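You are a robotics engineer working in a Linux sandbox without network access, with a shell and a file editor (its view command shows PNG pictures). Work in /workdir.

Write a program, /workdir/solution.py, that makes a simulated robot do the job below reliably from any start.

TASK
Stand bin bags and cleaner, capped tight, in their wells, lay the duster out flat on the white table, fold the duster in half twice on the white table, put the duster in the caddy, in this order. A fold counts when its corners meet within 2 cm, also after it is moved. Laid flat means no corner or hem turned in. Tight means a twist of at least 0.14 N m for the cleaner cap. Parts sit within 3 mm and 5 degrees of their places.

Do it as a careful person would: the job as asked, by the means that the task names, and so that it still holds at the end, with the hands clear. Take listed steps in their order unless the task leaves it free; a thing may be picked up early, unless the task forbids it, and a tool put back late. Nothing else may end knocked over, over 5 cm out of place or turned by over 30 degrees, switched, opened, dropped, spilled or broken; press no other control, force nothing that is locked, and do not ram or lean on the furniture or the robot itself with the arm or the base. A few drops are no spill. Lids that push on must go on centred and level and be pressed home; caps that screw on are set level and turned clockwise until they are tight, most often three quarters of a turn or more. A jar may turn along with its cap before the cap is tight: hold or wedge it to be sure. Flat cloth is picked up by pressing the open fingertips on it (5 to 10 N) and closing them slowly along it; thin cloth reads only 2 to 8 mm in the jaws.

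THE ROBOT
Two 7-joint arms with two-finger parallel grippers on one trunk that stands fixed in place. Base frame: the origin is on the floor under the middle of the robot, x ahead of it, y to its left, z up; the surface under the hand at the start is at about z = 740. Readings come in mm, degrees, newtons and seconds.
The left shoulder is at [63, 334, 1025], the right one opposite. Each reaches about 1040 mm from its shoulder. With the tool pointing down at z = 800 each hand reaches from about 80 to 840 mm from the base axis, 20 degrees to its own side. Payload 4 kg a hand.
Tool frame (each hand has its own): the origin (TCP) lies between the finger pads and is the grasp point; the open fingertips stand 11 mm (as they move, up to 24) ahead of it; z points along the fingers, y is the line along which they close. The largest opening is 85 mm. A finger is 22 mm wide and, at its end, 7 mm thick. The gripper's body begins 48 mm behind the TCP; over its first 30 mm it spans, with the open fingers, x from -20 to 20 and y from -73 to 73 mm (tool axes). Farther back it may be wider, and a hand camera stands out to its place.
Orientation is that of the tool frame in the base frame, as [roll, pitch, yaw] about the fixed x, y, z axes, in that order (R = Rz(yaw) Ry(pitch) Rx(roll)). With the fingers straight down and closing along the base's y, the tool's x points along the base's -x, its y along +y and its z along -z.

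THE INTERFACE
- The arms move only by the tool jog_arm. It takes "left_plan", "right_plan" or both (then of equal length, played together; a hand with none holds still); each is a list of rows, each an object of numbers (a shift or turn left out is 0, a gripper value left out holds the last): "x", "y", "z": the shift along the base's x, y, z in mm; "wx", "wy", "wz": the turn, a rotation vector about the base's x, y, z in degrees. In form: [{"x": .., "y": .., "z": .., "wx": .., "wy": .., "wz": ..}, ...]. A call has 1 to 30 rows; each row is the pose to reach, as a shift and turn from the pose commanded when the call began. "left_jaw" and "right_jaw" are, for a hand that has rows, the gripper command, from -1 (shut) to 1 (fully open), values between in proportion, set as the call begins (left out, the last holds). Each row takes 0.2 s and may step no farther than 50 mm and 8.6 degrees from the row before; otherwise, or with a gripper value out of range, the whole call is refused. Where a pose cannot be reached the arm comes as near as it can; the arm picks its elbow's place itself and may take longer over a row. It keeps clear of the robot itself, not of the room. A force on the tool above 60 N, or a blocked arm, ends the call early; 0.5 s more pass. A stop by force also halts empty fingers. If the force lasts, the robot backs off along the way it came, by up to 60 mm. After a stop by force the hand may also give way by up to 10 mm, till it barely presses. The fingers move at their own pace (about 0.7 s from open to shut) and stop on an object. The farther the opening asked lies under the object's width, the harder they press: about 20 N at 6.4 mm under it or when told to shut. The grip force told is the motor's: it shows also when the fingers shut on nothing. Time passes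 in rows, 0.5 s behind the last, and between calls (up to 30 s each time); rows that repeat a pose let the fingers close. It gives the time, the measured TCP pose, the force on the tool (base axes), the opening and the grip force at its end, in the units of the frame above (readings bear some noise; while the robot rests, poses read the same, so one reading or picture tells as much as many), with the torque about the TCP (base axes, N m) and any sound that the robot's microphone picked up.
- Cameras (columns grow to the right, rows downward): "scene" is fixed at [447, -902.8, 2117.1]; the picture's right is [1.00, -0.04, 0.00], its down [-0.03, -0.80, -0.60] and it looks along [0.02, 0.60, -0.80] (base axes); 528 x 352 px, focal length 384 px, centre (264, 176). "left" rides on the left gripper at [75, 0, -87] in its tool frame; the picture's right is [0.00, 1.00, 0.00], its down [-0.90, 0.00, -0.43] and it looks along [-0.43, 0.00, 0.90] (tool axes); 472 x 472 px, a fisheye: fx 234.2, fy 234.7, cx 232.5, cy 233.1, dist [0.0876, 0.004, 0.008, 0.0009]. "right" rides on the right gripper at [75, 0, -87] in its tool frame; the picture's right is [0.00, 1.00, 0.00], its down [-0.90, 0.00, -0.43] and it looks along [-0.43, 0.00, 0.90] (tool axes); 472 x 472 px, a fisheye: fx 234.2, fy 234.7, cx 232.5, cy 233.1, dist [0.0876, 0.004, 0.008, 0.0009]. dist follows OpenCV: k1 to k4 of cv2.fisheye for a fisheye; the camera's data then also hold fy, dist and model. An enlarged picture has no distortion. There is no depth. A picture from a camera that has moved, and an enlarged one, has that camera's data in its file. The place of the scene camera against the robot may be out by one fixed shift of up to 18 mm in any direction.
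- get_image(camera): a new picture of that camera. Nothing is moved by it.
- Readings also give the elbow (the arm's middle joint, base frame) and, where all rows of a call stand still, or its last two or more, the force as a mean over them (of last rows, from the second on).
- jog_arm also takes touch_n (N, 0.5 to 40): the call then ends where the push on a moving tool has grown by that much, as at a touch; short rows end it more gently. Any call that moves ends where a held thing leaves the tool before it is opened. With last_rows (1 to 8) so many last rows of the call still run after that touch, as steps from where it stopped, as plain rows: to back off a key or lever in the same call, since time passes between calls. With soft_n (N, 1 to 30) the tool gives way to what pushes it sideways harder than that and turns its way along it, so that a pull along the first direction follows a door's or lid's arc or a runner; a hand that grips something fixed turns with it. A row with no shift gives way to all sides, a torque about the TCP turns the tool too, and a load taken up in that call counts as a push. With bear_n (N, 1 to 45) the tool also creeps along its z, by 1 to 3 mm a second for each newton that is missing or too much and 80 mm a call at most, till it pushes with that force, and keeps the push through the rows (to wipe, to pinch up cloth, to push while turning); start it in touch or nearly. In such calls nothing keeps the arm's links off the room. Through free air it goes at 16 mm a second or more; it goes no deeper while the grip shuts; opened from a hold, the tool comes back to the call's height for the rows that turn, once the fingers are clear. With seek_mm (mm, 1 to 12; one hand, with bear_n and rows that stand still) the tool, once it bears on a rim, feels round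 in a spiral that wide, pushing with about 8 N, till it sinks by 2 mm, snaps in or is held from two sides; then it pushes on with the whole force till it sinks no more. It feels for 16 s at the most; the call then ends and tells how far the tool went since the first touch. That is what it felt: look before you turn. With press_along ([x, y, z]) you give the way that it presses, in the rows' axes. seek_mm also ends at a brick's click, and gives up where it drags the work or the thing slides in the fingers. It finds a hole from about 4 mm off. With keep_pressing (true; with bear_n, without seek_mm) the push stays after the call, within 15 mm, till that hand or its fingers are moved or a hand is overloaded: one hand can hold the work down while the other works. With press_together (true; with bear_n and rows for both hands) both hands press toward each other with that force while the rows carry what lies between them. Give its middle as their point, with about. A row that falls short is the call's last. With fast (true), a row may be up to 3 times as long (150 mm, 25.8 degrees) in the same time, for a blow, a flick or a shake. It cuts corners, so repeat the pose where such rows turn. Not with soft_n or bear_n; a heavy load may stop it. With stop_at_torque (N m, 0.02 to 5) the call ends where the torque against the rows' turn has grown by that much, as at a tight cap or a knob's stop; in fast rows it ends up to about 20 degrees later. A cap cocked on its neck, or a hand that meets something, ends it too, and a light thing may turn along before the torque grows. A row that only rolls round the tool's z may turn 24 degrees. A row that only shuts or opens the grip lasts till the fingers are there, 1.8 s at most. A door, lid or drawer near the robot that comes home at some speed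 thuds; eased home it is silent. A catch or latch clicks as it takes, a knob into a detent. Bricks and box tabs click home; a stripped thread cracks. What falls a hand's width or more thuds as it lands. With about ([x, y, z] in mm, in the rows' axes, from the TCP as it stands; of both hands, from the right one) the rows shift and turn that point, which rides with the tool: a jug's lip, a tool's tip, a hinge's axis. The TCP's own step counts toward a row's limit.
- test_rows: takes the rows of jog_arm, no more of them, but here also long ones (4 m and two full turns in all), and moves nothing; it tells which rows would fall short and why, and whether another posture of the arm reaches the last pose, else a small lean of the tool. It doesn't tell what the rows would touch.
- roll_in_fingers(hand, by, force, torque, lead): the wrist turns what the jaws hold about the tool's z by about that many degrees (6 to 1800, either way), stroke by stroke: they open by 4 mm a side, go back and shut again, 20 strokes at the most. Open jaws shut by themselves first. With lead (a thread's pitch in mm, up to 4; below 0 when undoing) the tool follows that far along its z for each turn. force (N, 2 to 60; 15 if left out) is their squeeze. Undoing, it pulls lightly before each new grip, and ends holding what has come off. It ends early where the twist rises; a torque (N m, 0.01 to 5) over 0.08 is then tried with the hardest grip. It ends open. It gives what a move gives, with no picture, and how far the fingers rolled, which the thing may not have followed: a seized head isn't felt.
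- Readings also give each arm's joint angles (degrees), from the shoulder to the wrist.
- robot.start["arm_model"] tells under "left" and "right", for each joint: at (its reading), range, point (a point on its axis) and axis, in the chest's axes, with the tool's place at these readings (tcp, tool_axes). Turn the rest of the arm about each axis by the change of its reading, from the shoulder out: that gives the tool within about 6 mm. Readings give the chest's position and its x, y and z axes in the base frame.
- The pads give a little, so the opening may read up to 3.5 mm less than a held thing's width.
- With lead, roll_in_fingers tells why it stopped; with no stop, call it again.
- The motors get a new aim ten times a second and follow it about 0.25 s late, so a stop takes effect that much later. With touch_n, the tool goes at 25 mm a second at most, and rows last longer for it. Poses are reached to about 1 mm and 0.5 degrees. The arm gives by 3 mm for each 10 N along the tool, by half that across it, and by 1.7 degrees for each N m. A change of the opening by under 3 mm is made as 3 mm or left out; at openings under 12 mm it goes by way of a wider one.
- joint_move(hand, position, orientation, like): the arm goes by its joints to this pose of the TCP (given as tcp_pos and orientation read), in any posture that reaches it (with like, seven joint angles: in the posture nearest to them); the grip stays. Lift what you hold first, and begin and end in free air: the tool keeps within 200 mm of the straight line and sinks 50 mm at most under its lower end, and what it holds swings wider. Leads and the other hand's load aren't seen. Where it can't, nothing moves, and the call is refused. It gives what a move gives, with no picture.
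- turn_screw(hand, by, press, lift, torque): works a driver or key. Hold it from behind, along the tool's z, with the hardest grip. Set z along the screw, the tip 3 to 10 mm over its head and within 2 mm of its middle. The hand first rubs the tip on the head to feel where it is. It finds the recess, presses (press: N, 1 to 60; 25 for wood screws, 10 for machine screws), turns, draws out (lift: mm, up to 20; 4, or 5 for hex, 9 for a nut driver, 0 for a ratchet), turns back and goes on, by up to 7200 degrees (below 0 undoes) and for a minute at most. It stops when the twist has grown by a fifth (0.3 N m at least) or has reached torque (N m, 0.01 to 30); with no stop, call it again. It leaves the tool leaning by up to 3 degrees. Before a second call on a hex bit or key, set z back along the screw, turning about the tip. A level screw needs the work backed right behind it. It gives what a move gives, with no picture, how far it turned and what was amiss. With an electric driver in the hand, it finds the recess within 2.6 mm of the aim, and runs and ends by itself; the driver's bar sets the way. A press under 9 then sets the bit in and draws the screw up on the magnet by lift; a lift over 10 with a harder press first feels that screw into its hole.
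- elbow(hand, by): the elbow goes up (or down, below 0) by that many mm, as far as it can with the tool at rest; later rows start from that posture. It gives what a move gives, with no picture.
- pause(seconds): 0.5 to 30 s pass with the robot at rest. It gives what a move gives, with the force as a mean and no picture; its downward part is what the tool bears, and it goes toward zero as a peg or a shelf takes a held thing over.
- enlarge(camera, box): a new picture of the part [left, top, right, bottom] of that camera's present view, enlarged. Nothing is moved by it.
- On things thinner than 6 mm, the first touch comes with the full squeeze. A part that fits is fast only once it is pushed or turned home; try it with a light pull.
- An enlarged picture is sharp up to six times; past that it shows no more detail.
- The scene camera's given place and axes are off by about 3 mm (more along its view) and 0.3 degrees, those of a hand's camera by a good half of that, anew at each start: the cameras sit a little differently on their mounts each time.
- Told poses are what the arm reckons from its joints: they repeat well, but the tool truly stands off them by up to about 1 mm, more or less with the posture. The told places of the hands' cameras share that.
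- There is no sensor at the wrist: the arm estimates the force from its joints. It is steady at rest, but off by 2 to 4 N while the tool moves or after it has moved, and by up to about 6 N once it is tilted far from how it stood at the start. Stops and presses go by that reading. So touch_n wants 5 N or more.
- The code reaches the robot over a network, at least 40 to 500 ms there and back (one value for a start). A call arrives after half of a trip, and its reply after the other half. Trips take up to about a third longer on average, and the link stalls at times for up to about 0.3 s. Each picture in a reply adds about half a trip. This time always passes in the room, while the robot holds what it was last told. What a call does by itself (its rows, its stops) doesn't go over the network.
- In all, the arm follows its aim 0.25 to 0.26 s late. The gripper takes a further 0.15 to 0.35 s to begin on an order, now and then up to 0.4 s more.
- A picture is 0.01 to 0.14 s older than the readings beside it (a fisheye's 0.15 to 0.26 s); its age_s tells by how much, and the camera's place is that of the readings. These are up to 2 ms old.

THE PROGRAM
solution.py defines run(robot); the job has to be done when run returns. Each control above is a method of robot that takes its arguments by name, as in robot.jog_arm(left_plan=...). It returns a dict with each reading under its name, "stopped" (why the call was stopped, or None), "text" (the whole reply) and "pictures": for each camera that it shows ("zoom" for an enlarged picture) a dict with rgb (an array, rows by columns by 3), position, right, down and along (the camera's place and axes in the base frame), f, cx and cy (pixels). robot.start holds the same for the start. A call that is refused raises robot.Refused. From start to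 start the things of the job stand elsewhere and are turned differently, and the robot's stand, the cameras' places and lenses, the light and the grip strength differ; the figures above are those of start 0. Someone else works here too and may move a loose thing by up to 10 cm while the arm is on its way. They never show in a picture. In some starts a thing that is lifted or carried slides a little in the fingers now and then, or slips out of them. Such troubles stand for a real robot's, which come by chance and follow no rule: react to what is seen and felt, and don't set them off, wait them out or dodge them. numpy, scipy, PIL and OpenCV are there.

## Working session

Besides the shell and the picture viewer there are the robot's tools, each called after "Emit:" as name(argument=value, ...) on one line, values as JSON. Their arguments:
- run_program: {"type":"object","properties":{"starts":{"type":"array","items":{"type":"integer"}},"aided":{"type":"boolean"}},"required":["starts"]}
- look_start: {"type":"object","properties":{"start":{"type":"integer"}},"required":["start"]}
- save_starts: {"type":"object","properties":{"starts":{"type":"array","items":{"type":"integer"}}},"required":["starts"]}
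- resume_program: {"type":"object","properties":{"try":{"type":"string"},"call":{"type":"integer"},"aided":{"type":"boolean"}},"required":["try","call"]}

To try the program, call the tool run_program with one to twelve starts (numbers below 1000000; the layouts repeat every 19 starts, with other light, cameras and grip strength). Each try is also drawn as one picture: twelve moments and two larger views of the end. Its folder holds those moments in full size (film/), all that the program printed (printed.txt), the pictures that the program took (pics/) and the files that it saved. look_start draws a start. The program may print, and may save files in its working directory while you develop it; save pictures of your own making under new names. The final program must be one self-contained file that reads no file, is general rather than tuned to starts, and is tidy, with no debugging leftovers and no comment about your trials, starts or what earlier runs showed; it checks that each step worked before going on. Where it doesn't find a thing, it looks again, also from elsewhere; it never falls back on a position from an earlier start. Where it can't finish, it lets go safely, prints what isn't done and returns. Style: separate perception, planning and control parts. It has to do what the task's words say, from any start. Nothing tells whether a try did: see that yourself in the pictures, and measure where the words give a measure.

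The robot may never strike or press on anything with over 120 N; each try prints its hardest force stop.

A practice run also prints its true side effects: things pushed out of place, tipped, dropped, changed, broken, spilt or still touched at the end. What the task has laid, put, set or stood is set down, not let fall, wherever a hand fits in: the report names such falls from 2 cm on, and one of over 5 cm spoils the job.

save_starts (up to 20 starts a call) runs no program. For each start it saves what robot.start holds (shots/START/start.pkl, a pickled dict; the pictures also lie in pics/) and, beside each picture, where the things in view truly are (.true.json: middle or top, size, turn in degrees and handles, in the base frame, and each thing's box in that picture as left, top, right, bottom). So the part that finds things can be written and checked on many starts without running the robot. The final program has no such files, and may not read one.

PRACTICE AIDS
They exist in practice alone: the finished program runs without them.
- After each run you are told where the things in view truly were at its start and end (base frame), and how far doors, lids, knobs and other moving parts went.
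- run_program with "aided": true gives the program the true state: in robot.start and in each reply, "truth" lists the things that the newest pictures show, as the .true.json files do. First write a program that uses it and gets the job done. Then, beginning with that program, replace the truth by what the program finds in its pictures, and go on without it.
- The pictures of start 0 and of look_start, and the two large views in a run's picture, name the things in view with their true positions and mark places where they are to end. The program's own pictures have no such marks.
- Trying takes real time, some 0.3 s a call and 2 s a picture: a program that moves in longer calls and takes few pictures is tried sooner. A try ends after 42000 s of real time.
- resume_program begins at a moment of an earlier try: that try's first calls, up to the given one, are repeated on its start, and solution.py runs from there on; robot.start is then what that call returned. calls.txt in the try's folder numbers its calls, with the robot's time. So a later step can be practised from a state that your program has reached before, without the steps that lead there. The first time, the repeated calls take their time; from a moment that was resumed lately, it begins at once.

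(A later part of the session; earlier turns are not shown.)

```bash
cd /workdir && cat src/a_geometry.py src/b_vision.py
```

```text
"""Pack the cleaning caddy: bin bags, capped cleaner, and the duster laid out and folded twice.

Parts: geometry, perception (pictures to places), planning (places to poses),
control (poses to robot calls) and the job itself.  Lengths are mm, angles degrees.
"""
import math
from dataclasses import dataclass, field, replace
from functools import cached_property
from itertools import product

import cv2
import numpy as np
from scipy import ndimage, optimize, signal
from scipy.spatial.transform import Rotation

# ======================================================================
# Geometry
# ======================================================================

HANDS = ("left", "right")
TABLE_Z = 740.0
TABLE_SIZE = np.array([580.0, 1200.0])
FINGERS_DOWN = np.diag([-1.0, 1.0, -1.0])


def vec(*values):
    return np.array(values, float)


def at_height(point, z):
    return vec(point[0], point[1], z)


def norm(v):
    return float(np.linalg.norm(v))


def unit(v):
    return np.asarray(v, float) / max(norm(v), 1e-9)


def heading(v):
    return math.degrees(math.atan2(v[1], v[0]))


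def direction(angle):
    return vec(math.cos(math.radians(angle)), math.sin(math.radians(angle)))


def wrap(angle, period=360.0):
    return (angle + period / 2) % period - period / 2


def cross2(a, b):
    return a[0] * b[1] - a[1] * b[0]


def left_of(v):
    return vec(-v[1], v[0])


def turn_matrix(rotvec):
    return Rotation.from_rotvec(rotvec, degrees=True).as_matrix()


def turn_between(start, end):
    return Rotation.from_matrix(end @ start.T).as_rotvec(degrees=True)


@dataclass
class Pose:
    """A tool pose: fingers down, turned by `yaw`, their tips then swung out by `lean` (x, y)."""
    point: np.ndarray
    yaw: float
    lean: np.ndarray = field(default_factory=lambda: np.zeros(2))

    @property
    def axes(self):
        swing = turn_matrix([self.lean[1], -self.lean[0], 0.0])
        return swing @ turn_matrix([0.0, 0.0, self.yaw]) @ FINGERS_DOWN

    def shifted(self, x=0.0, y=0.0, z=0.0):
        return replace(self, point=self.point + vec(x, y, z))

    def at(self, z):
        return replace(self, point=at_height(self.point, z))

    def backed(self, distance):
        return replace(self, point=self.point - self.axes[:, 2] * distance)

    def toward(self, other, share):
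        return Pose(self.point + (other.point - self.point) * share,
                    self.yaw + (other.yaw - self.yaw) * share,
                    self.lean + (other.lean - self.lean) * share)

    @staticmethod
    def from_axes(point, axes, yaw_near):
        along = axes[:, 2]
        lean = unit(along[:2]) * math.degrees(math.acos(np.clip(-along[2], -1, 1)))
        level = turn_matrix([-lean[1], lean[0], 0.0]) @ axes
        return Pose(point, yaw_near + wrap(heading(level[:, 1]) - 90 - yaw_near), lean)


class Camera:
    """Projection of one picture, pinhole or fisheye."""

    def __init__(self, data):
        self.rgb = data.get("rgb")
        self.position = np.asarray(data["position"], float)
        self.axes = np.array([data["right"], data["down"], data["along"]], float)
        self.focal = vec(data["f"], data.get("fy", data["f"]))
        self.centre = vec(data["cx"], data["cy"])
        self.dist = np.asarray(data["dist"], float) if data.get("model") == "fisheye" else None

    def _fisheye_radius(self, angle):
        return angle * (1 + sum(k * angle ** (2 * i + 2) for i, k in enumerate(self.dist)))

    def project(self, points):
        local = (np.asarray(points, float) - self.position) @ self.axes.T
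        if self.dist is None:
            scale = 1 / np.maximum(local[..., 2], 1e-6)
        else:
            radius = np.hypot(local[..., 0], local[..., 1]) + 1e-9
            scale = self._fisheye_radius(np.arctan2(radius, local[..., 2])) / radius
        return self.centre + self.focal * local[..., :2] * scale[..., None] + PIXEL_SHIFT

    def rays(self, pixels):
        flat = (np.asarray(pixels, float) - PIXEL_SHIFT - self.centre) / self.focal
        depth = np.ones(flat.shape[:-1])
        if self.dist is not None:
            radius = np.linalg.norm(flat, axis=-1) + 1e-9
            angles = np.linspace(0, 1.5, 600)
            angle = np.interp(radius, self._fisheye_radius(angles), angles)
            flat, depth = flat * (np.sin(angle) / radius)[..., None], np.cos(angle)
        rays = np.concatenate([flat, depth[..., None]], -1) @ self.axes
        return rays / np.linalg.norm(rays, axis=-1, keepdims=True)

    def slide(self, point, z):
        """The place at height z that lies on the same line of sight as `point`."""
        ray = np.asarray(point, float) - self.position
        return self.position + ray * ((z - self.position[2]) / ray[..., 2:3])


PIXEL_SHIFT = -0.5


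# ======================================================================
# Perception
# ======================================================================

class TopView:
    """Pictures from one viewpoint, redrawn as seen from straight above on the level z.

    Rows run along x and columns along y; later pictures cover earlier ones.
    """

    def __init__(self, cameras, centre, half, z, step):
        self.camera, self.z, self.step = cameras[0], z, step
        half = np.broadcast_to(np.asarray(half, float), 2)
        self.origin = np.asarray(centre, float)[:2] - half
        rows, columns = np.mgrid[:int(2 * half[0] / step), :int(2 * half[1] / step)]
        self.places = np.dstack([self.origin[0] + rows * step, self.origin[1] + columns * step,
                                 np.full(rows.shape, z)])
        self.rgb = np.ones(rows.shape + (3,), np.float32)
        self.seen = np.zeros(rows.shape, bool)
        for camera in cameras:
            pixels = camera.project(self.places).astype(np.float32)
            last = vec(*camera.rgb.shape[1::-1]) - 1
            margin = np.minimum(pixels, last - pixels).min(-1)
            share = np.where(self.seen, np.clip((margin - 2) / 12, 0, 1), margin > 0)[..., None]
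            drawn = cv2.remap(camera.rgb.astype(np.float32), pixels[..., 0], pixels[..., 1], cv2.INTER_CUBIC,
                              borderMode=cv2.BORDER_REPLICATE)
            self.rgb += (share * (drawn.clip(1, 255) - self.rgb)).astype(np.float32)
            self.seen |= margin > 0

    def place(self, cell):
        return self.origin + np.asarray(cell, float) * self.step

    def cell(self, place):
        return (np.asarray(place, float)[..., :2] - self.origin) / self.step

    def sample(self, image, places):
        cells = np.moveaxis(self.cell(places), -1, 0)
        return ndimage.map_coordinates(np.asarray(image, np.float32), cells, order=1, mode="nearest")

    def disc(self, diameter):
        size = int(diameter / self.step) | 1
        return cv2.getStructuringElement(cv2.MORPH_ELLIPSE, (size, size))

    def morph(self, image, operation, diameter):
        if image.dtype == bool:
            return cv2.morphologyEx(image.astype(np.uint8), operation, self.disc(diameter)) > 0
        return cv2.morphologyEx(image, operation, self.disc(diameter))

    def blur(self, image, sigma):
        return cv2.GaussianBlur(np.asarray(image, np.float32), (0, 0), sigma / self.step)

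    def outline_of(self, mask):
        contours, _ = cv2.findContours(mask.astype(np.uint8), cv2.RETR_EXTERNAL, cv2.CHAIN_APPROX_NONE)
        return self.place(max(contours, key=len)[:, 0, ::-1]) if contours else np.zeros((0, 2))


def largest_patch(mask):
    labels, count = ndimage.label(mask)
    if not count:
        return mask
    return ndimage.binary_fill_holes(labels == 1 + np.argmax(np.bincount(labels.ravel())[1:]))


def colour_gains(rgb):
    """The factors that take out the colour cast which the brightest grey parts of a picture show."""
    pixels = rgb.reshape(-1, 3)[::7].astype(float)
    grey = pixels[pixels.min(1) > 0.7 * pixels.max(1)]
    white = grey[grey.sum(1) >= np.percentile(grey.sum(1), 70)].mean(0)
    return (white.mean() / white).astype(np.float32)


def ramp(values, low, high):
    return np.clip((values - low) / (high - low), 0, 1)


def colour_shares(rgb):
    """How much each pixel is of the caddy's blue, of the cleaner's teal, and black."""
    red, green, blue = np.moveaxis(rgb.astype(np.float32), -1, 0)
    blueness = ramp(np.minimum(blue - red, 2.5 * (blue - green)) / (blue + 10), 0.12, 0.24)
    teal = ramp((green - red) / (green + 10), 0.05, 0.2) * ramp((green - blue) / (green + 10), 0.0, 0.05)
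    teal *= ramp((blue - red) / (green + 10), -0.02, 0.04)
    black = ramp(green / np.percentile(green, 85), 0.6, 0.4) * (1 - blueness) * (1 - teal)
    return {"blue": blueness, "teal": teal, "black": black}


# ----------------------------------------------------------------------
# Table and caddy
# ----------------------------------------------------------------------

@dataclass
class Table:
    """The white table's top, from its near right corner `low` to its far left corner `high`."""
    low: np.ndarray
    high: np.ndarray

    def holds(self, places, margin=0.0):
        places = np.asarray(places)[..., :2]
        return ((places > self.low + margin) & (places < self.high - margin)).all(-1)


def find_table(camera):
    """The table, from a picture of its near and left edges; None if they do not show."""
    view = TopView([camera], (370, 400), (230, 400), TABLE_Z, 2.0)
    light = np.log(view.blur(view.rgb.mean(-1), 1.5) + 10)
    grey = view.blur(view.rgb[..., 2], 2) > 0.7 * view.blur(view.rgb[..., 1], 2) - 3
    usable = view.morph(view.seen & grey, cv2.MORPH_ERODE, 16)
    usable[:6] = usable[-6:] = usable[:, :6] = usable[:, -6:] = False

    def edges(light, usable, sign):
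        light = ndimage.uniform_filter1d(light, 7, axis=1)
        rise = np.roll(light, -1, axis=0) - np.roll(light, 1, axis=0)
        step = rise - (np.roll(rise, 4, axis=0) + np.roll(rise, -4, axis=0)) / 2
        sharp = np.tanh(np.minimum(np.abs(rise), np.abs(step)) / 0.04) * usable * np.where(rise * sign > 0, 1, 0.55)
        share = sharp.sum(1) / np.maximum(usable.sum(1), 0.6 * usable.shape[1])
        rising = np.where(share > 0.62, (np.abs(rise) * usable).sum(1), 0)
        return np.flatnonzero((rising > 0) & (rising == ndimage.maximum_filter1d(rising, 21)))

    middle = slice(0, int(view.cell(vec(0, 480))[1]))
    near = edges(light[:, middle], usable[:, middle], 1)
    if not len(near):
        return None
    top = slice(near[-1] + 5, near[-1] + 130)
    left = edges(light[top].T, usable[top].T, -1)
    left = left[left > middle.stop]
    if not len(left):
        return None
    corner = view.place((near[-1], left[0]))
    return Table(corner - vec(0, TABLE_SIZE[1]), corner + vec(TABLE_SIZE[0], 0))


CADDY_SIZE = vec(220, 300)
CADDY_RIM_Z = TABLE_Z + 30
WELL_RIM_Z = TABLE_Z + 45
CADDY_FLOOR_Z = TABLE_Z + 4


@dataclass
class Caddy:
    """The caddy's middle, the way from its wells to its tray, and how large it showed against its true size."""
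    middle: np.ndarray
    to_tray: np.ndarray
    scale: float

    def place(self, across, along):
        return self.middle + vec(self.to_tray[1], -self.to_tray[0]) * across + self.to_tray * along

    def gap(self, places):
        """How far the places lie outside the caddy's walls."""
        offset = np.asarray(places)[..., :2] - self.middle
        local = np.abs(np.stack([cross2(offset.T, self.to_tray).T, offset @ self.to_tray], -1))
        return np.linalg.norm(np.maximum(local - CADDY_SIZE / 2, 0), axis=-1)

    @property
    def tray(self):
        return self.place(0, 40)


def blue_patch(cameras, table):
    """The outline of the largest blue patch over the table, at the height of the caddy's rim."""
    view = TopView(cameras, (table.low + table.high) / 2, TABLE_SIZE / 2, CADDY_RIM_Z, 1.5)
    mask = view.morph((colour_shares(view.rgb)["blue"] > 0.5) & view.seen, cv2.MORPH_OPEN, 4)
    outline = view.outline_of(largest_patch(view.morph(mask, cv2.MORPH_CLOSE, 12)))
    return outline if len(outline) > 200 else None


def fit_caddy(outline):
    """The caddy, if the outline is that of its whole rim; the wells are taken to be to the right."""
    middle, sides, angle = cv2.minAreaRect(outline.astype(np.float32))
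    size = np.sort(sides) + 1.25
    scale = size.sum() / CADDY_SIZE.sum()
    if abs(scale - 1) > 0.055 or np.abs(size / scale - CADDY_SIZE).max() > 4:
        return None
    lengthwise = direction(angle + (90 if sides[1] > sides[0] else 0))
    return Caddy(vec(*middle), lengthwise * np.sign(lengthwise[1]), float(scale))


# ----------------------------------------------------------------------
# Round things
# ----------------------------------------------------------------------

@dataclass(frozen=True)
class Round:
    """A round thing.

    `rims` are the radii of the circles on its top, whose edge has the colour `top`, if any.
    Its side has the colour `side` at the `marked` heights and not at the `plain` ones.
    """
    name: str
    radius: float
    height: float
    rims: tuple
    top: str
    side: str = ""
    marked: tuple = ()
    plain: tuple = ()


ROLL = Round("bin bag roll", 18.0, 120.0, (17.8,), "black", "black", (8, 30, 53, 97, 113), (66, 84))
BOTTLE = Round("cleaner bottle", 25.0, 140.0, (3.5, 11.5, 12.5), "", "teal", (51, 96.5), (20, 36, 112))
CAP = Round("cleaner cap", 17.0, 21.0, (17.0,), "teal", "teal", (4, 17))
CAPPED = replace(BOTTLE, name="capped cleaner", height=147.0, rims=CAP.rims, top=CAP.top)
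SMALL_WELL = Round("small well", 23.0, 45.0, (20.8, 22.6), "blue")
LARGE_WELL = Round("large well", 30.0, 45.0, (25.8, 28.0, 29.9), "blue")
WELL_PLACES = {SMALL_WELL: (-56, -112), LARGE_WELL: (52, -112)}


class SideView:
    """One picture's colours, for asking where on the table a round thing shows."""

    def __init__(self, camera, table):
        self.camera, self.table = camera, table
        self.shares = colour_shares(camera.rgb)

    def _sample(self, colour, points, against_table):
        pixels = self.camera.project(points)
        share = ndimage.map_coordinates(self.shares[colour], np.moveaxis(pixels[..., ::-1], -1, 0), order=1)
        if colour == "black" and against_table:
            share *= self.table.holds(self.camera.slide(points, TABLE_Z), 3)
        return share

    def match(self, thing, feet, axis):
        """From 0 to 1, how like the thing the picture is where it would run from `feet` along `axis`."""
        front = self.camera.position - feet
        front -= np.outer(front @ axis, axis)
        front /= np.linalg.norm(front, axis=1, keepdims=True) + 1e-9
        side = np.cross(axis, front)

        def share(height, offsets, against_table=True):
            return np.mean([self._sample(thing.side, feet + axis * height + front * ahead + side * aside,
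                                         against_table) for ahead, aside in offsets], axis=0)

        def facing(height):
            return share(height, [direction(angle) * thing.radius for angle in (-50, -17, 17, 50)],
                         against_table=height * axis[2] < 20)

        beside = [(0, -thing.radius - 7), (0, thing.radius + 7)]
        marks = [facing(height) - 0.7 * share(height, beside) for height in thing.marked]
        plain = np.mean([facing(height) for height in thing.plain or (-6, thing.height + 6)], axis=0)
        if thing is CAP and axis[2]:
            marks.append(share(thing.height, [(ahead, aside) for ahead in (-10, 0, 10) for aside in (-10, 0, 10)]))
            plain = share(thing.height, [(-thing.radius - 7, 0)]) + share(0, [(thing.radius + 7, 0)])
        return (np.min(marks, axis=0) + np.mean(marks, axis=0)) / 2 - 0.6 * plain


def level_axes(angles):
    return [np.append(direction(angle), 0) for angle in angles]


def likely_places(views, thing, low, high, axes=((0, 0, 1),), step=3.0):
    """(match, middle, axis) of the places between two corners that look most like the thing."""
    grid = np.mgrid[low[0]:high[0]:step, low[1]:high[1]:step].reshape(2, -1).T
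    found = []
    for axis in np.asarray(axes, float):
        height = thing.height / 2 if axis[2] else thing.radius
        middles = np.column_stack([grid, np.full(len(grid), TABLE_Z + height)])
        matches = np.array([view.match(thing, middles - axis * thing.height / 2, axis) for view in views])
        match = (np.sort(matches, axis=0)[-2:].mean(0)).clip(0)
        for _ in range(3):
            best = match.argmax()
            found.append((float(match[best]), middles[best], axis))
            match[np.linalg.norm(grid - grid[best], axis=1) < 30] = 0
    return sorted(found, key=lambda place: -place[0])


def circles(middle, radii):
    return middle + np.array([direction(angle) for angle in range(0, 360, 10)]) * radii[:, None, None]


def find_rims(camera, thing, near, reach):
    """The middle of the thing's top within `reach` of `near`, and from 0 to 1 how clearly it shows."""
    outer = max(thing.rims) + 2
    view = TopView([camera], near, reach + outer, near[2], 0.25)
    slope_x, slope_y = np.gradient(np.log(view.blur(view.rgb[..., 0], 0.3) + 10))
    slope = (slope_x + 1j * slope_y) * view.seen
    edges = slope ** 2 / (np.abs(slope) ** 2 + 0.007 ** 2)
    half = int(outer / view.step)
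    x, y = np.mgrid[-half:half + 1, -half:half + 1] * view.step
    within = np.linalg.norm(view.places[..., :2] - near[:2], axis=-1) <= reach

    def scores(scale):
        rings = sum(np.exp(-0.5 * ((np.hypot(x, y) - radius * scale) / 0.25) ** 2) for radius in thing.rims)
        return within * signal.fftconvolve(edges, rings / rings.sum() * np.exp(-2j * np.arctan2(y, x)), "same").real

    score = max(map(scores, np.linspace(0.965, 1.035, 7)), key=np.max)
    peak = np.unravel_index(score.argmax(), score.shape)
    if score[peak] <= 0:
        return near, 0.0
    labels, _ = ndimage.label(score > 0.85 * score[peak])
    middle = view.place(ndimage.center_of_mass(score * (labels == labels[peak])))
    rims = circles(middle, max(thing.rims) - vec(0.4, 0.9, 1.4))
    shares = {colour: view.sample(share, rims).mean(1).max() for colour, share in colour_shares(view.rgb).items()}
    fits = shares[thing.top] > 0.4 if thing.top else shares["blue"] + shares["teal"] < 0.4
    return at_height(middle, near[2]), float(score[peak] * fits)


def shows_hollow(camera, top):
    """Whether the cap, seen from straight above, shows the ring of its inner wall instead of a plain top."""
    view = TopView([camera], top, CAP.radius, top[2], 0.25)
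    light = view.sample(view.blur(view.rgb.mean(-1), 0.4), circles(top[:2], np.arange(8, 15.1, 0.5)))
    return np.percentile(light.min(0) / light.max(0), 75) < 0.72
```

```bash
cd /workdir && cat src/c_cloth_vision.py src/e_planning.py
```

```text
# ----------------------------------------------------------------------
# The duster
# ----------------------------------------------------------------------

DUSTER_SIDE = 292.0
LOST_IN_FOLD = 7.0
RUN_STEP = 2.0


@dataclass
class Corner:
    """A corner of the duster: its tip, the headings of its two hems and how clearly it shows."""
    tip: np.ndarray
    hems: tuple
    score: float

    @property
    def inward(self):
        return unit(direction(self.hems[0]) + direction(self.hems[1]))


class Folded:
    """The folded duster, taken as a rectangle whose sides run about ahead and about to the left."""

    def __init__(self, view):
        self.view, self.outline = view, view.outline()
        self.skew = wrap(cv2.minAreaRect(self.outline.astype(np.float32))[2], 90)
        self.ahead, self.left = direction(self.skew), direction(self.skew + 90)
        self.size = vec(np.ptp(self.outline @ self.ahead), np.ptp(self.outline @ self.left))
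        self.middle = np.mean([self.corner(*signs) for signs in product((1, -1), repeat=2)], axis=0)

    def corner(self, far, left):
        """Where the far (1) or near (-1) side and the left (1) or right (-1) side meet."""
        x, y = self.outline @ self.ahead * far, self.outline @ self.left * left
        behind, within = x.max() - x, y.max() - y
        across = x[(behind < 40) & (within > 15) & (within < 60)]
        along = y[(within < 40) & (behind > 15) & (behind < 70)]
        return (self.ahead * far * np.median(np.append(across, x.max()))
                + self.left * left * np.median(np.append(along, y.max())))

    def tips(self, far, left):
        """The tips of the layers that show at that corner, the uppermost one first."""
        return self.view.corner_tips(self.corner(far, left), self.ahead * far + self.left * left)

    def gap_of_pairs(self):
        """After the first fold: how far the two corners at an end of the far side lie apart."""
        along = (self.corner(1, 1) - self.corner(1, -1)) @ self.left - DUSTER_SIDE - 3
        return math.hypot(along, max(np.ptp(self.tips(1, left) @ self.ahead) for left in (1, -1)))

    def gap_of_four(self, far, left):
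        """After the second fold: how far the four corners stacked there lie apart.

        The lowest one is hidden.  It ends the same hem as the uppermost one, so that hem's length tells its place.
        """
        tips, fold, out = self.tips(far, left), self.corner(far, -left), self.left * left
        uppermost = (tips[0] - fold) @ out
        lowest = DUSTER_SIDE - LOST_IN_FOLD - uppermost
        open_side = self.outline[(tips[0] - self.outline) @ self.ahead * far < 28]
        return math.hypot(((open_side - fold) @ out).max() - min(uppermost, lowest), np.ptp(tips @ self.ahead))


class ClothView(TopView):
    """The duster's green, its dark hem and its outline in a top view."""

    def __init__(self, cameras, centre, half, z, step):
        super().__init__(cameras, centre, half, z, step)
        red, green, blue = np.moveaxis(self.blur(self.rgb, 0.7), -1, 0)
        tint = (green - np.maximum(red, blue)) / (green + 8)
        self.green = (tint > 0.13) & (red > blue - 0.12 * green) & self.seen
        self.green = self.morph(self.green, cv2.MORPH_OPEN, 3)
        around = self.morph(green, cv2.MORPH_CLOSE, 9)
        darkness = (around - green) / (around + 4)
        greyness = np.clip((0.42 - tint) / 0.2, 0, 1)
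        near_green = self.morph(self.green, cv2.MORPH_DILATE, 13)
        self.hem = np.clip((darkness - 0.12) / 0.25, 0, 1) * greyness * near_green * self.seen
        self.mask = largest_patch(self.morph(self.green | (self.hem > 0.5), cv2.MORPH_CLOSE, 5))

    @property
    def area(self):
        return self.mask.sum() * self.step ** 2

    def outline(self):
        return resampled(self.outline_of(self.mask), RUN_STEP)

    @cached_property
    def corners(self):
        """The places where two hems end in a right angle round green cloth, the clearest first."""
        seeds = self.place(np.argwhere((self.hem > 0.4) & self.morph(self.mask, cv2.MORPH_DILATE, 7)))
        if not len(seeds):
            return []
        headings = np.arange(0, 360, 6)
        spokes = np.array([direction(a) for a in headings])

        def along(image, radii):
            return self.sample(image, seeds[:, None, None] + spokes[None, :, None] * radii[:, None])

        hem = self.blur(self.morph(self.hem, cv2.MORPH_DILATE, 2), 0.6)
        stretches = along(hem, np.linspace(3, 19, 9)).reshape(len(seeds), -1, 3, 3).mean(-1)
        arm = 0.5 * (stretches.min(-1) + stretches.mean(-1))
        onward = np.roll(along(hem, np.linspace(6, 14, 4)).mean(-1), len(headings) // 2, axis=1)
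        fill = along(self.green & (self.hem < 0.3), np.linspace(8, 16, 3)).mean(-1)
        best = np.full(len(seeds), -1.0)
        best_hems = np.zeros((len(seeds), 2))
        for gap in range(10, 21):
            inside = np.mean([np.roll(fill, -k, axis=1) for k in range(4, gap - 3)], axis=0)
            score = (np.minimum(arm, np.roll(arm, -gap, axis=1)) * inside
                     - 0.5 * np.maximum(onward, np.roll(onward, -gap, axis=1))
                     - 0.25 * ((gap - 15) / 5) ** 2)
            first = score.argmax(1)
            better = score.max(1) > best
            best[better] = score.max(1)[better]
            best_hems[better] = np.stack([headings[first], headings[first] + 6 * gap], 1)[better]
        found = []
        for i in np.argsort(-best):
            if best[i] < 0.5:
                break
            if all(norm(seeds[i] - other.tip[:2]) > 6 for other in found):
                found.append(Corner(at_height(seeds[i], self.z), tuple(best_hems[i]), float(best[i])))
        return found

    def corners_near(self, place, inward, reach):
        """The tips of the clear corners within `reach` of the place that open toward `inward`."""
        return [corner.tip[:2] for corner in self.corners
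                if norm(corner.tip[:2] - place[:2]) < reach and corner.inward @ unit(inward) > 0.8]

    def flat_corners(self, least_area=0.96):
        """The four corners, anticlockwise from the near right one, if the duster lies flat; else None."""
        outline = self.outline()
        if self.area < least_area * DUSTER_SIDE ** 2 or sum(map(len, self.hem_runs())) < 0.94 * len(outline):
            return None
        turn = wrap(cv2.minAreaRect(outline.astype(np.float32))[2], 90)
        corners = []
        for inward in (direction(turn + angle) for angle in (45, 135, -135, -45)):
            corners += self.corners_near(outline[np.argmin(outline @ inward)], inward, 10)[:1]
        sides = np.linalg.norm(np.roll(corners, 1, axis=0) - corners, axis=-1)
        return np.array(corners) if len(corners) == 4 and np.abs(sides - DUSTER_SIDE).max() < 14 else None

    def corner_tips(self, near, outward):
        """Of the corners stacked near there: the uppermost one's tip, and the tips that stand out most."""
        faces = self.morph(self.green & (self.hem < 0.3) & self.mask, cv2.MORPH_OPEN, 2.5)
        tips = []
        for region, turn in ((largest_patch(faces), 0), (faces, -28), (faces, 0), (faces, 28)):
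            places = self.place(np.argwhere(region))
            nearness = np.maximum(np.linalg.norm(places - near, axis=1) - 55, 0)
            reach = places @ direction(heading(outward) + turn) - 2 * nearness
            tips.append(places[reach > reach.max() - 0.7].mean(0) + unit(outward) * 4)
        return np.array(tips)

    def hem_runs(self):
        """The stretches of hem that lie on the outline without a kink, each with the cloth on its left."""
        outline = self.outline()
        if len(outline) < 60:
            return []
        outline = ndimage.gaussian_filter1d(outline, 1.5, axis=0, mode="wrap")
        ahead, behind = np.roll(outline, -6, axis=0) - outline, outline - np.roll(outline, 6, axis=0)
        bend = np.abs(np.arctan2(cross2(behind.T, ahead.T), (behind * ahead).sum(1)))
        kink = (bend > math.radians(38)) & (bend == ndimage.maximum_filter1d(bend, 9, mode="wrap"))
        dark = self.sample(self.morph(self.hem, cv2.MORPH_DILATE, 7), outline)
        hem = ndimage.median_filter(dark, 7, mode="wrap") > 0.4
        breaks = np.flatnonzero(kink | ~hem)
        if not len(breaks):
            return []
        twice = np.vstack([outline, outline])
        ends = np.append(breaks[1:], breaks[0] + len(outline))
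        return sorted((twice[start:end + 1] for start, end in zip(breaks, ends) if end - start > 15),
                      key=len, reverse=True)


def resampled(loop, step):
    """The closed line, anticlockwise, with its points `step` apart."""
    if len(loop) < 3:
        return loop
    if cv2.contourArea(loop.astype(np.float32), oriented=True) < 0:
        loop = loop[::-1]
    loop = ndimage.gaussian_filter1d(loop, 1.5, axis=0, mode="wrap")
    loop = np.vstack([loop, loop[:1]])
    lengths = np.append(0, np.cumsum(np.linalg.norm(np.diff(loop, axis=0), axis=1)))
    return np.column_stack([np.interp(np.arange(0, lengths[-1], step), lengths, part) for part in loop.T])


# ======================================================================
# Planning
# ======================================================================

SHOULDERS = {"left": vec(60, 330, 1025), "right": vec(60, -330, 1025)}
UPPER_ARM, FOREARM, WRIST_TO_TCP = 421.0, 314.0, 310.0
CAMERA_ON_TOOL = vec(75, 0, -87)


def other(hand):
    return HANDS[hand == "left"]


def outward(hand, point):
    return unit(np.asarray(point)[:2] - SHOULDERS[hand][:2])


def easy_yaw(hand, point):
    """The yaw at which the last wrist joint is in the middle of its range."""
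    return 180 + heading(outward(hand, point))


def yaw_closing_along(hand, point, line, then_turn=0.0):
    """The yaw that shuts the fingers along `line` and leaves the wrist room for a later turn."""
    middle = easy_yaw(hand, point) - then_turn / 2
    return middle + wrap(heading(line) - 90 - middle, 180)


def comfortable(hand, pose):
    """Whether the arm, elbow up, reaches the pose with its elbow and wrist clear of their ends."""
    along = pose.axes[:, 2]
    reach = pose.point - WRIST_TO_TCP * along - SHOULDERS[hand]
    span = norm(reach)
    if not 278 < span < 724:
        return False
    pitch = (math.atan2(reach[2], norm(reach[:2]))
             - math.acos((FOREARM ** 2 + span ** 2 - UPPER_ARM ** 2) / (2 * FOREARM * span)))
    forearm = np.append(unit(reach[:2]) * math.cos(pitch), math.sin(pitch))
    return forearm @ along > math.cos(math.radians(108))


def within_reach(hand, pose):
    """The pose, leaning as little as it must for the arm to reach it."""
    out = outward(hand, pose.point)
    near = norm(pose.point[:2] - SHOULDERS[hand][:2]) < 300 and pose.point[2] < 900
    for extra in range(80):
        leaning = replace(pose, lean=pose.lean + out * (-extra if near else extra))
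        if comfortable(hand, leaning):
            return leaning
    return pose


def strain(hand, pose):
    """How much more than the pose asks the hand has to lean to get there."""
    reached = within_reach(hand, pose)
    return norm(reached.lean - pose.lean) if comfortable(hand, reached) else 90.0


def tips_ahead(opening):
    return float(np.interp(opening, (20, 32, 45, 60, 70, 85), (24, 23.3, 22, 19, 16.5, 11)))


def tips_pose(hand, tips, yaw, lean=(0, 0), opening=0.0):
    """The pose that has the middle of the fingertips at `tips`."""
    pose = Pose(tips, yaw, vec(*lean))
    lean = within_reach(hand, pose.backed(tips_ahead(opening))).lean
    return replace(pose, lean=lean).backed(tips_ahead(opening))


def viewing_pose(hand, target, distance, yaw=180.0):
    """A pose whose camera sees `target` from `distance` above, well clear of the fingers."""
    pose = Pose(np.asarray(target, float), yaw)
    for _ in range(4):
        point = target - pose.axes @ (CAMERA_ON_TOOL + vec(0, 0, distance))
        pose = within_reach(hand, Pose(point, yaw, pose.lean * 0.5))
    return pose


def overhead_pose(hand, target, distance):
    """A viewing pose with the camera turned to the robot's side of the hand if the target is near the shoulder."""
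    near = norm(target[:2] - SHOULDERS[hand][:2]) < 330
    return viewing_pose(hand, target, distance, easy_yaw(hand, target) + 140 if near else 180.0)


def rows_needed(start, end, step):
    return math.ceil(max(norm(end.point - start.point) / step, norm(turn_between(start.axes, end.axes)) / 8,
                         abs(end.yaw - start.yaw) / 8, 0.1) - 1e-6)


def plan_rows(starts, goals, steps):
    """Poses, one list a hand and all equally long, that run through the goals in even steps."""
    rows = {hand: [pose] for hand, pose in starts.items()}

    def parts(ends, step):
        begins = {hand: rows[hand][-1] for hand in ends}
        count = max(rows_needed(begins[hand], end, step) for hand, end in ends.items())
        return [{hand: begins[hand].toward(end, (i + 1) / count) for hand, end in ends.items()} for i in range(count)]

    def reachable(poses):
        return {hand: within_reach(hand, pose) for hand, pose in poses.items()}

    for index, step in enumerate(steps):
        for part in parts(reachable({hand: way[min(index, len(way) - 1)] for hand, way in goals.items()}), step):
            for row in parts(reachable(part), 49):
                for hand, pose in row.items():
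                    rows[hand].append(pose)
    return rows


@dataclass(frozen=True)
class Hold:
    """How a thing is held from above: how far its foot hangs below the TCP, and how wide it is there."""
    thing: Round
    hang: float
    width: float


HOLDS = {hold.thing: hold for hold in (Hold(ROLL, 98, 36), Hold(BOTTLE, 102, 50), Hold(CAP, 26, 34),
                                       Hold(CAPPED, 150, 34))}


def side_hold(top):
    """The left hand's pose round a standing bottle, its camera uppermost and clear of the cap."""
    return Pose(at_height(top + vec(0, 3, 0), TABLE_Z + 40), 90.0, vec(0, -75))


def hand_outline(opening):
    """Points on the outside of the hand, in its tool frame."""
    half = opening / 2
    parts = [((-11, 11), (-half - 14, half + 14), (-24, 0)),
             ((-20, 20), (-half - 32, half + 32), (20, 50)),
             ((-20, 20), (-70, -35, 35, 70), (60, 90)),
             ((-55, 0, 50, 100), (-17, 17), (85, 120)),
             ((-40, 0, 40, 80), (-48, 0, 48), (145,))]
    return np.array([(x, y, -behind) for xs, ys, behinds in parts for x in xs for y in ys for behind in behinds])


def clearance(pose, opening, standing, caddy):
    """How near the hand comes to the caddy and to the things, given as {thing: middle of its top}."""
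    points = pose.point + hand_outline(opening) @ pose.axes.T
    gaps = [np.hypot(caddy.gap(points), np.maximum(points[:, 2] - WELL_RIM_Z, 0))]
    for thing, top in standing.items():
        aside = np.linalg.norm(points[:, :2] - top[:2], axis=1) - thing.radius
        gaps.append(np.hypot(np.maximum(aside, 0), np.maximum(points[:, 2] - top[2] - 4, 0)))
    return float(np.min(gaps))


def clearest_grasp(hand, point, opening, standing, caddy):
    """The upright pose at the point that keeps the hand clear with the least turn of the wrist."""
    poses = [Pose(point, 180.0 + turn) for turn in range(-135, 136, 15)]
    return max(poses, key=lambda pose: min(clearance(pose, opening, standing, caddy), 25)
               - abs(pose.yaw - easy_yaw(hand, point)) / 40)


def passing_height(start, end, load, standing, caddy):
    """The height at which the hand and its load clear everything on the straight way between two poses."""
    foot = [np.append(direction(angle) * load.thing.radius * share, load.hang)
            for angle in range(0, 360, 30) for share in (0.5, 1)]
    outline = np.vstack([hand_outline(load.width), foot])
    poses = [start.toward(end, share).at(0) for share in np.linspace(0, 1, 40)]
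    parts = np.vstack([pose.point + outline @ pose.axes.T for pose in poses])
    under = np.where(caddy.gap(parts) < 15, WELL_RIM_Z, TABLE_Z)
    for thing, top in standing.items():
        near = np.linalg.norm(parts[:, :2] - top[:2], axis=1) < thing.radius + 25
        under[near] = np.maximum(under[near], top[2])
    return float((under - parts[:, 2]).max()) + 20


def tipping_site(table, caddy, standing):
    """The place on the table where the right hand has most room to lean to both sides over a fallen thing."""
    def room(spot):
        poses = [Pose(at_height(spot + vec(0, aside), TABLE_Z + 27), yaw, vec(0, lean)).backed(back)
                 for aside, yaw, lean, back in product((-30, 30), (90, 270), range(-45, 46, 15), (12, 40, 70))]
        return min(min(clearance(pose, 70, standing, caddy), 20) - strain("right", pose) / 4 for pose in poses)

    spots = [vec(x, caddy.middle[1] + y) for y in range(300, -121, -60)
             for x in (max(table.low[0] + 110, 420), table.low[0] + 80)]
    return max((spot for spot in spots if caddy.gap(spot) > 70), key=room)


def free_spot(wanted, table, caddy, standing, room):
    """The place on the table nearest to `wanted` with so much room round it."""
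    spots = wanted + np.mgrid[-200:201:10, -200:201:10].reshape(2, -1).T
    free = table.holds(spots, 60) & (caddy.gap(spots) > 70)
    for top in standing.values():
        free &= np.linalg.norm(spots - top[:2], axis=1) > room
    return spots[np.argmin(np.linalg.norm(spots - wanted, axis=1) + 1e4 * ~free)]
```

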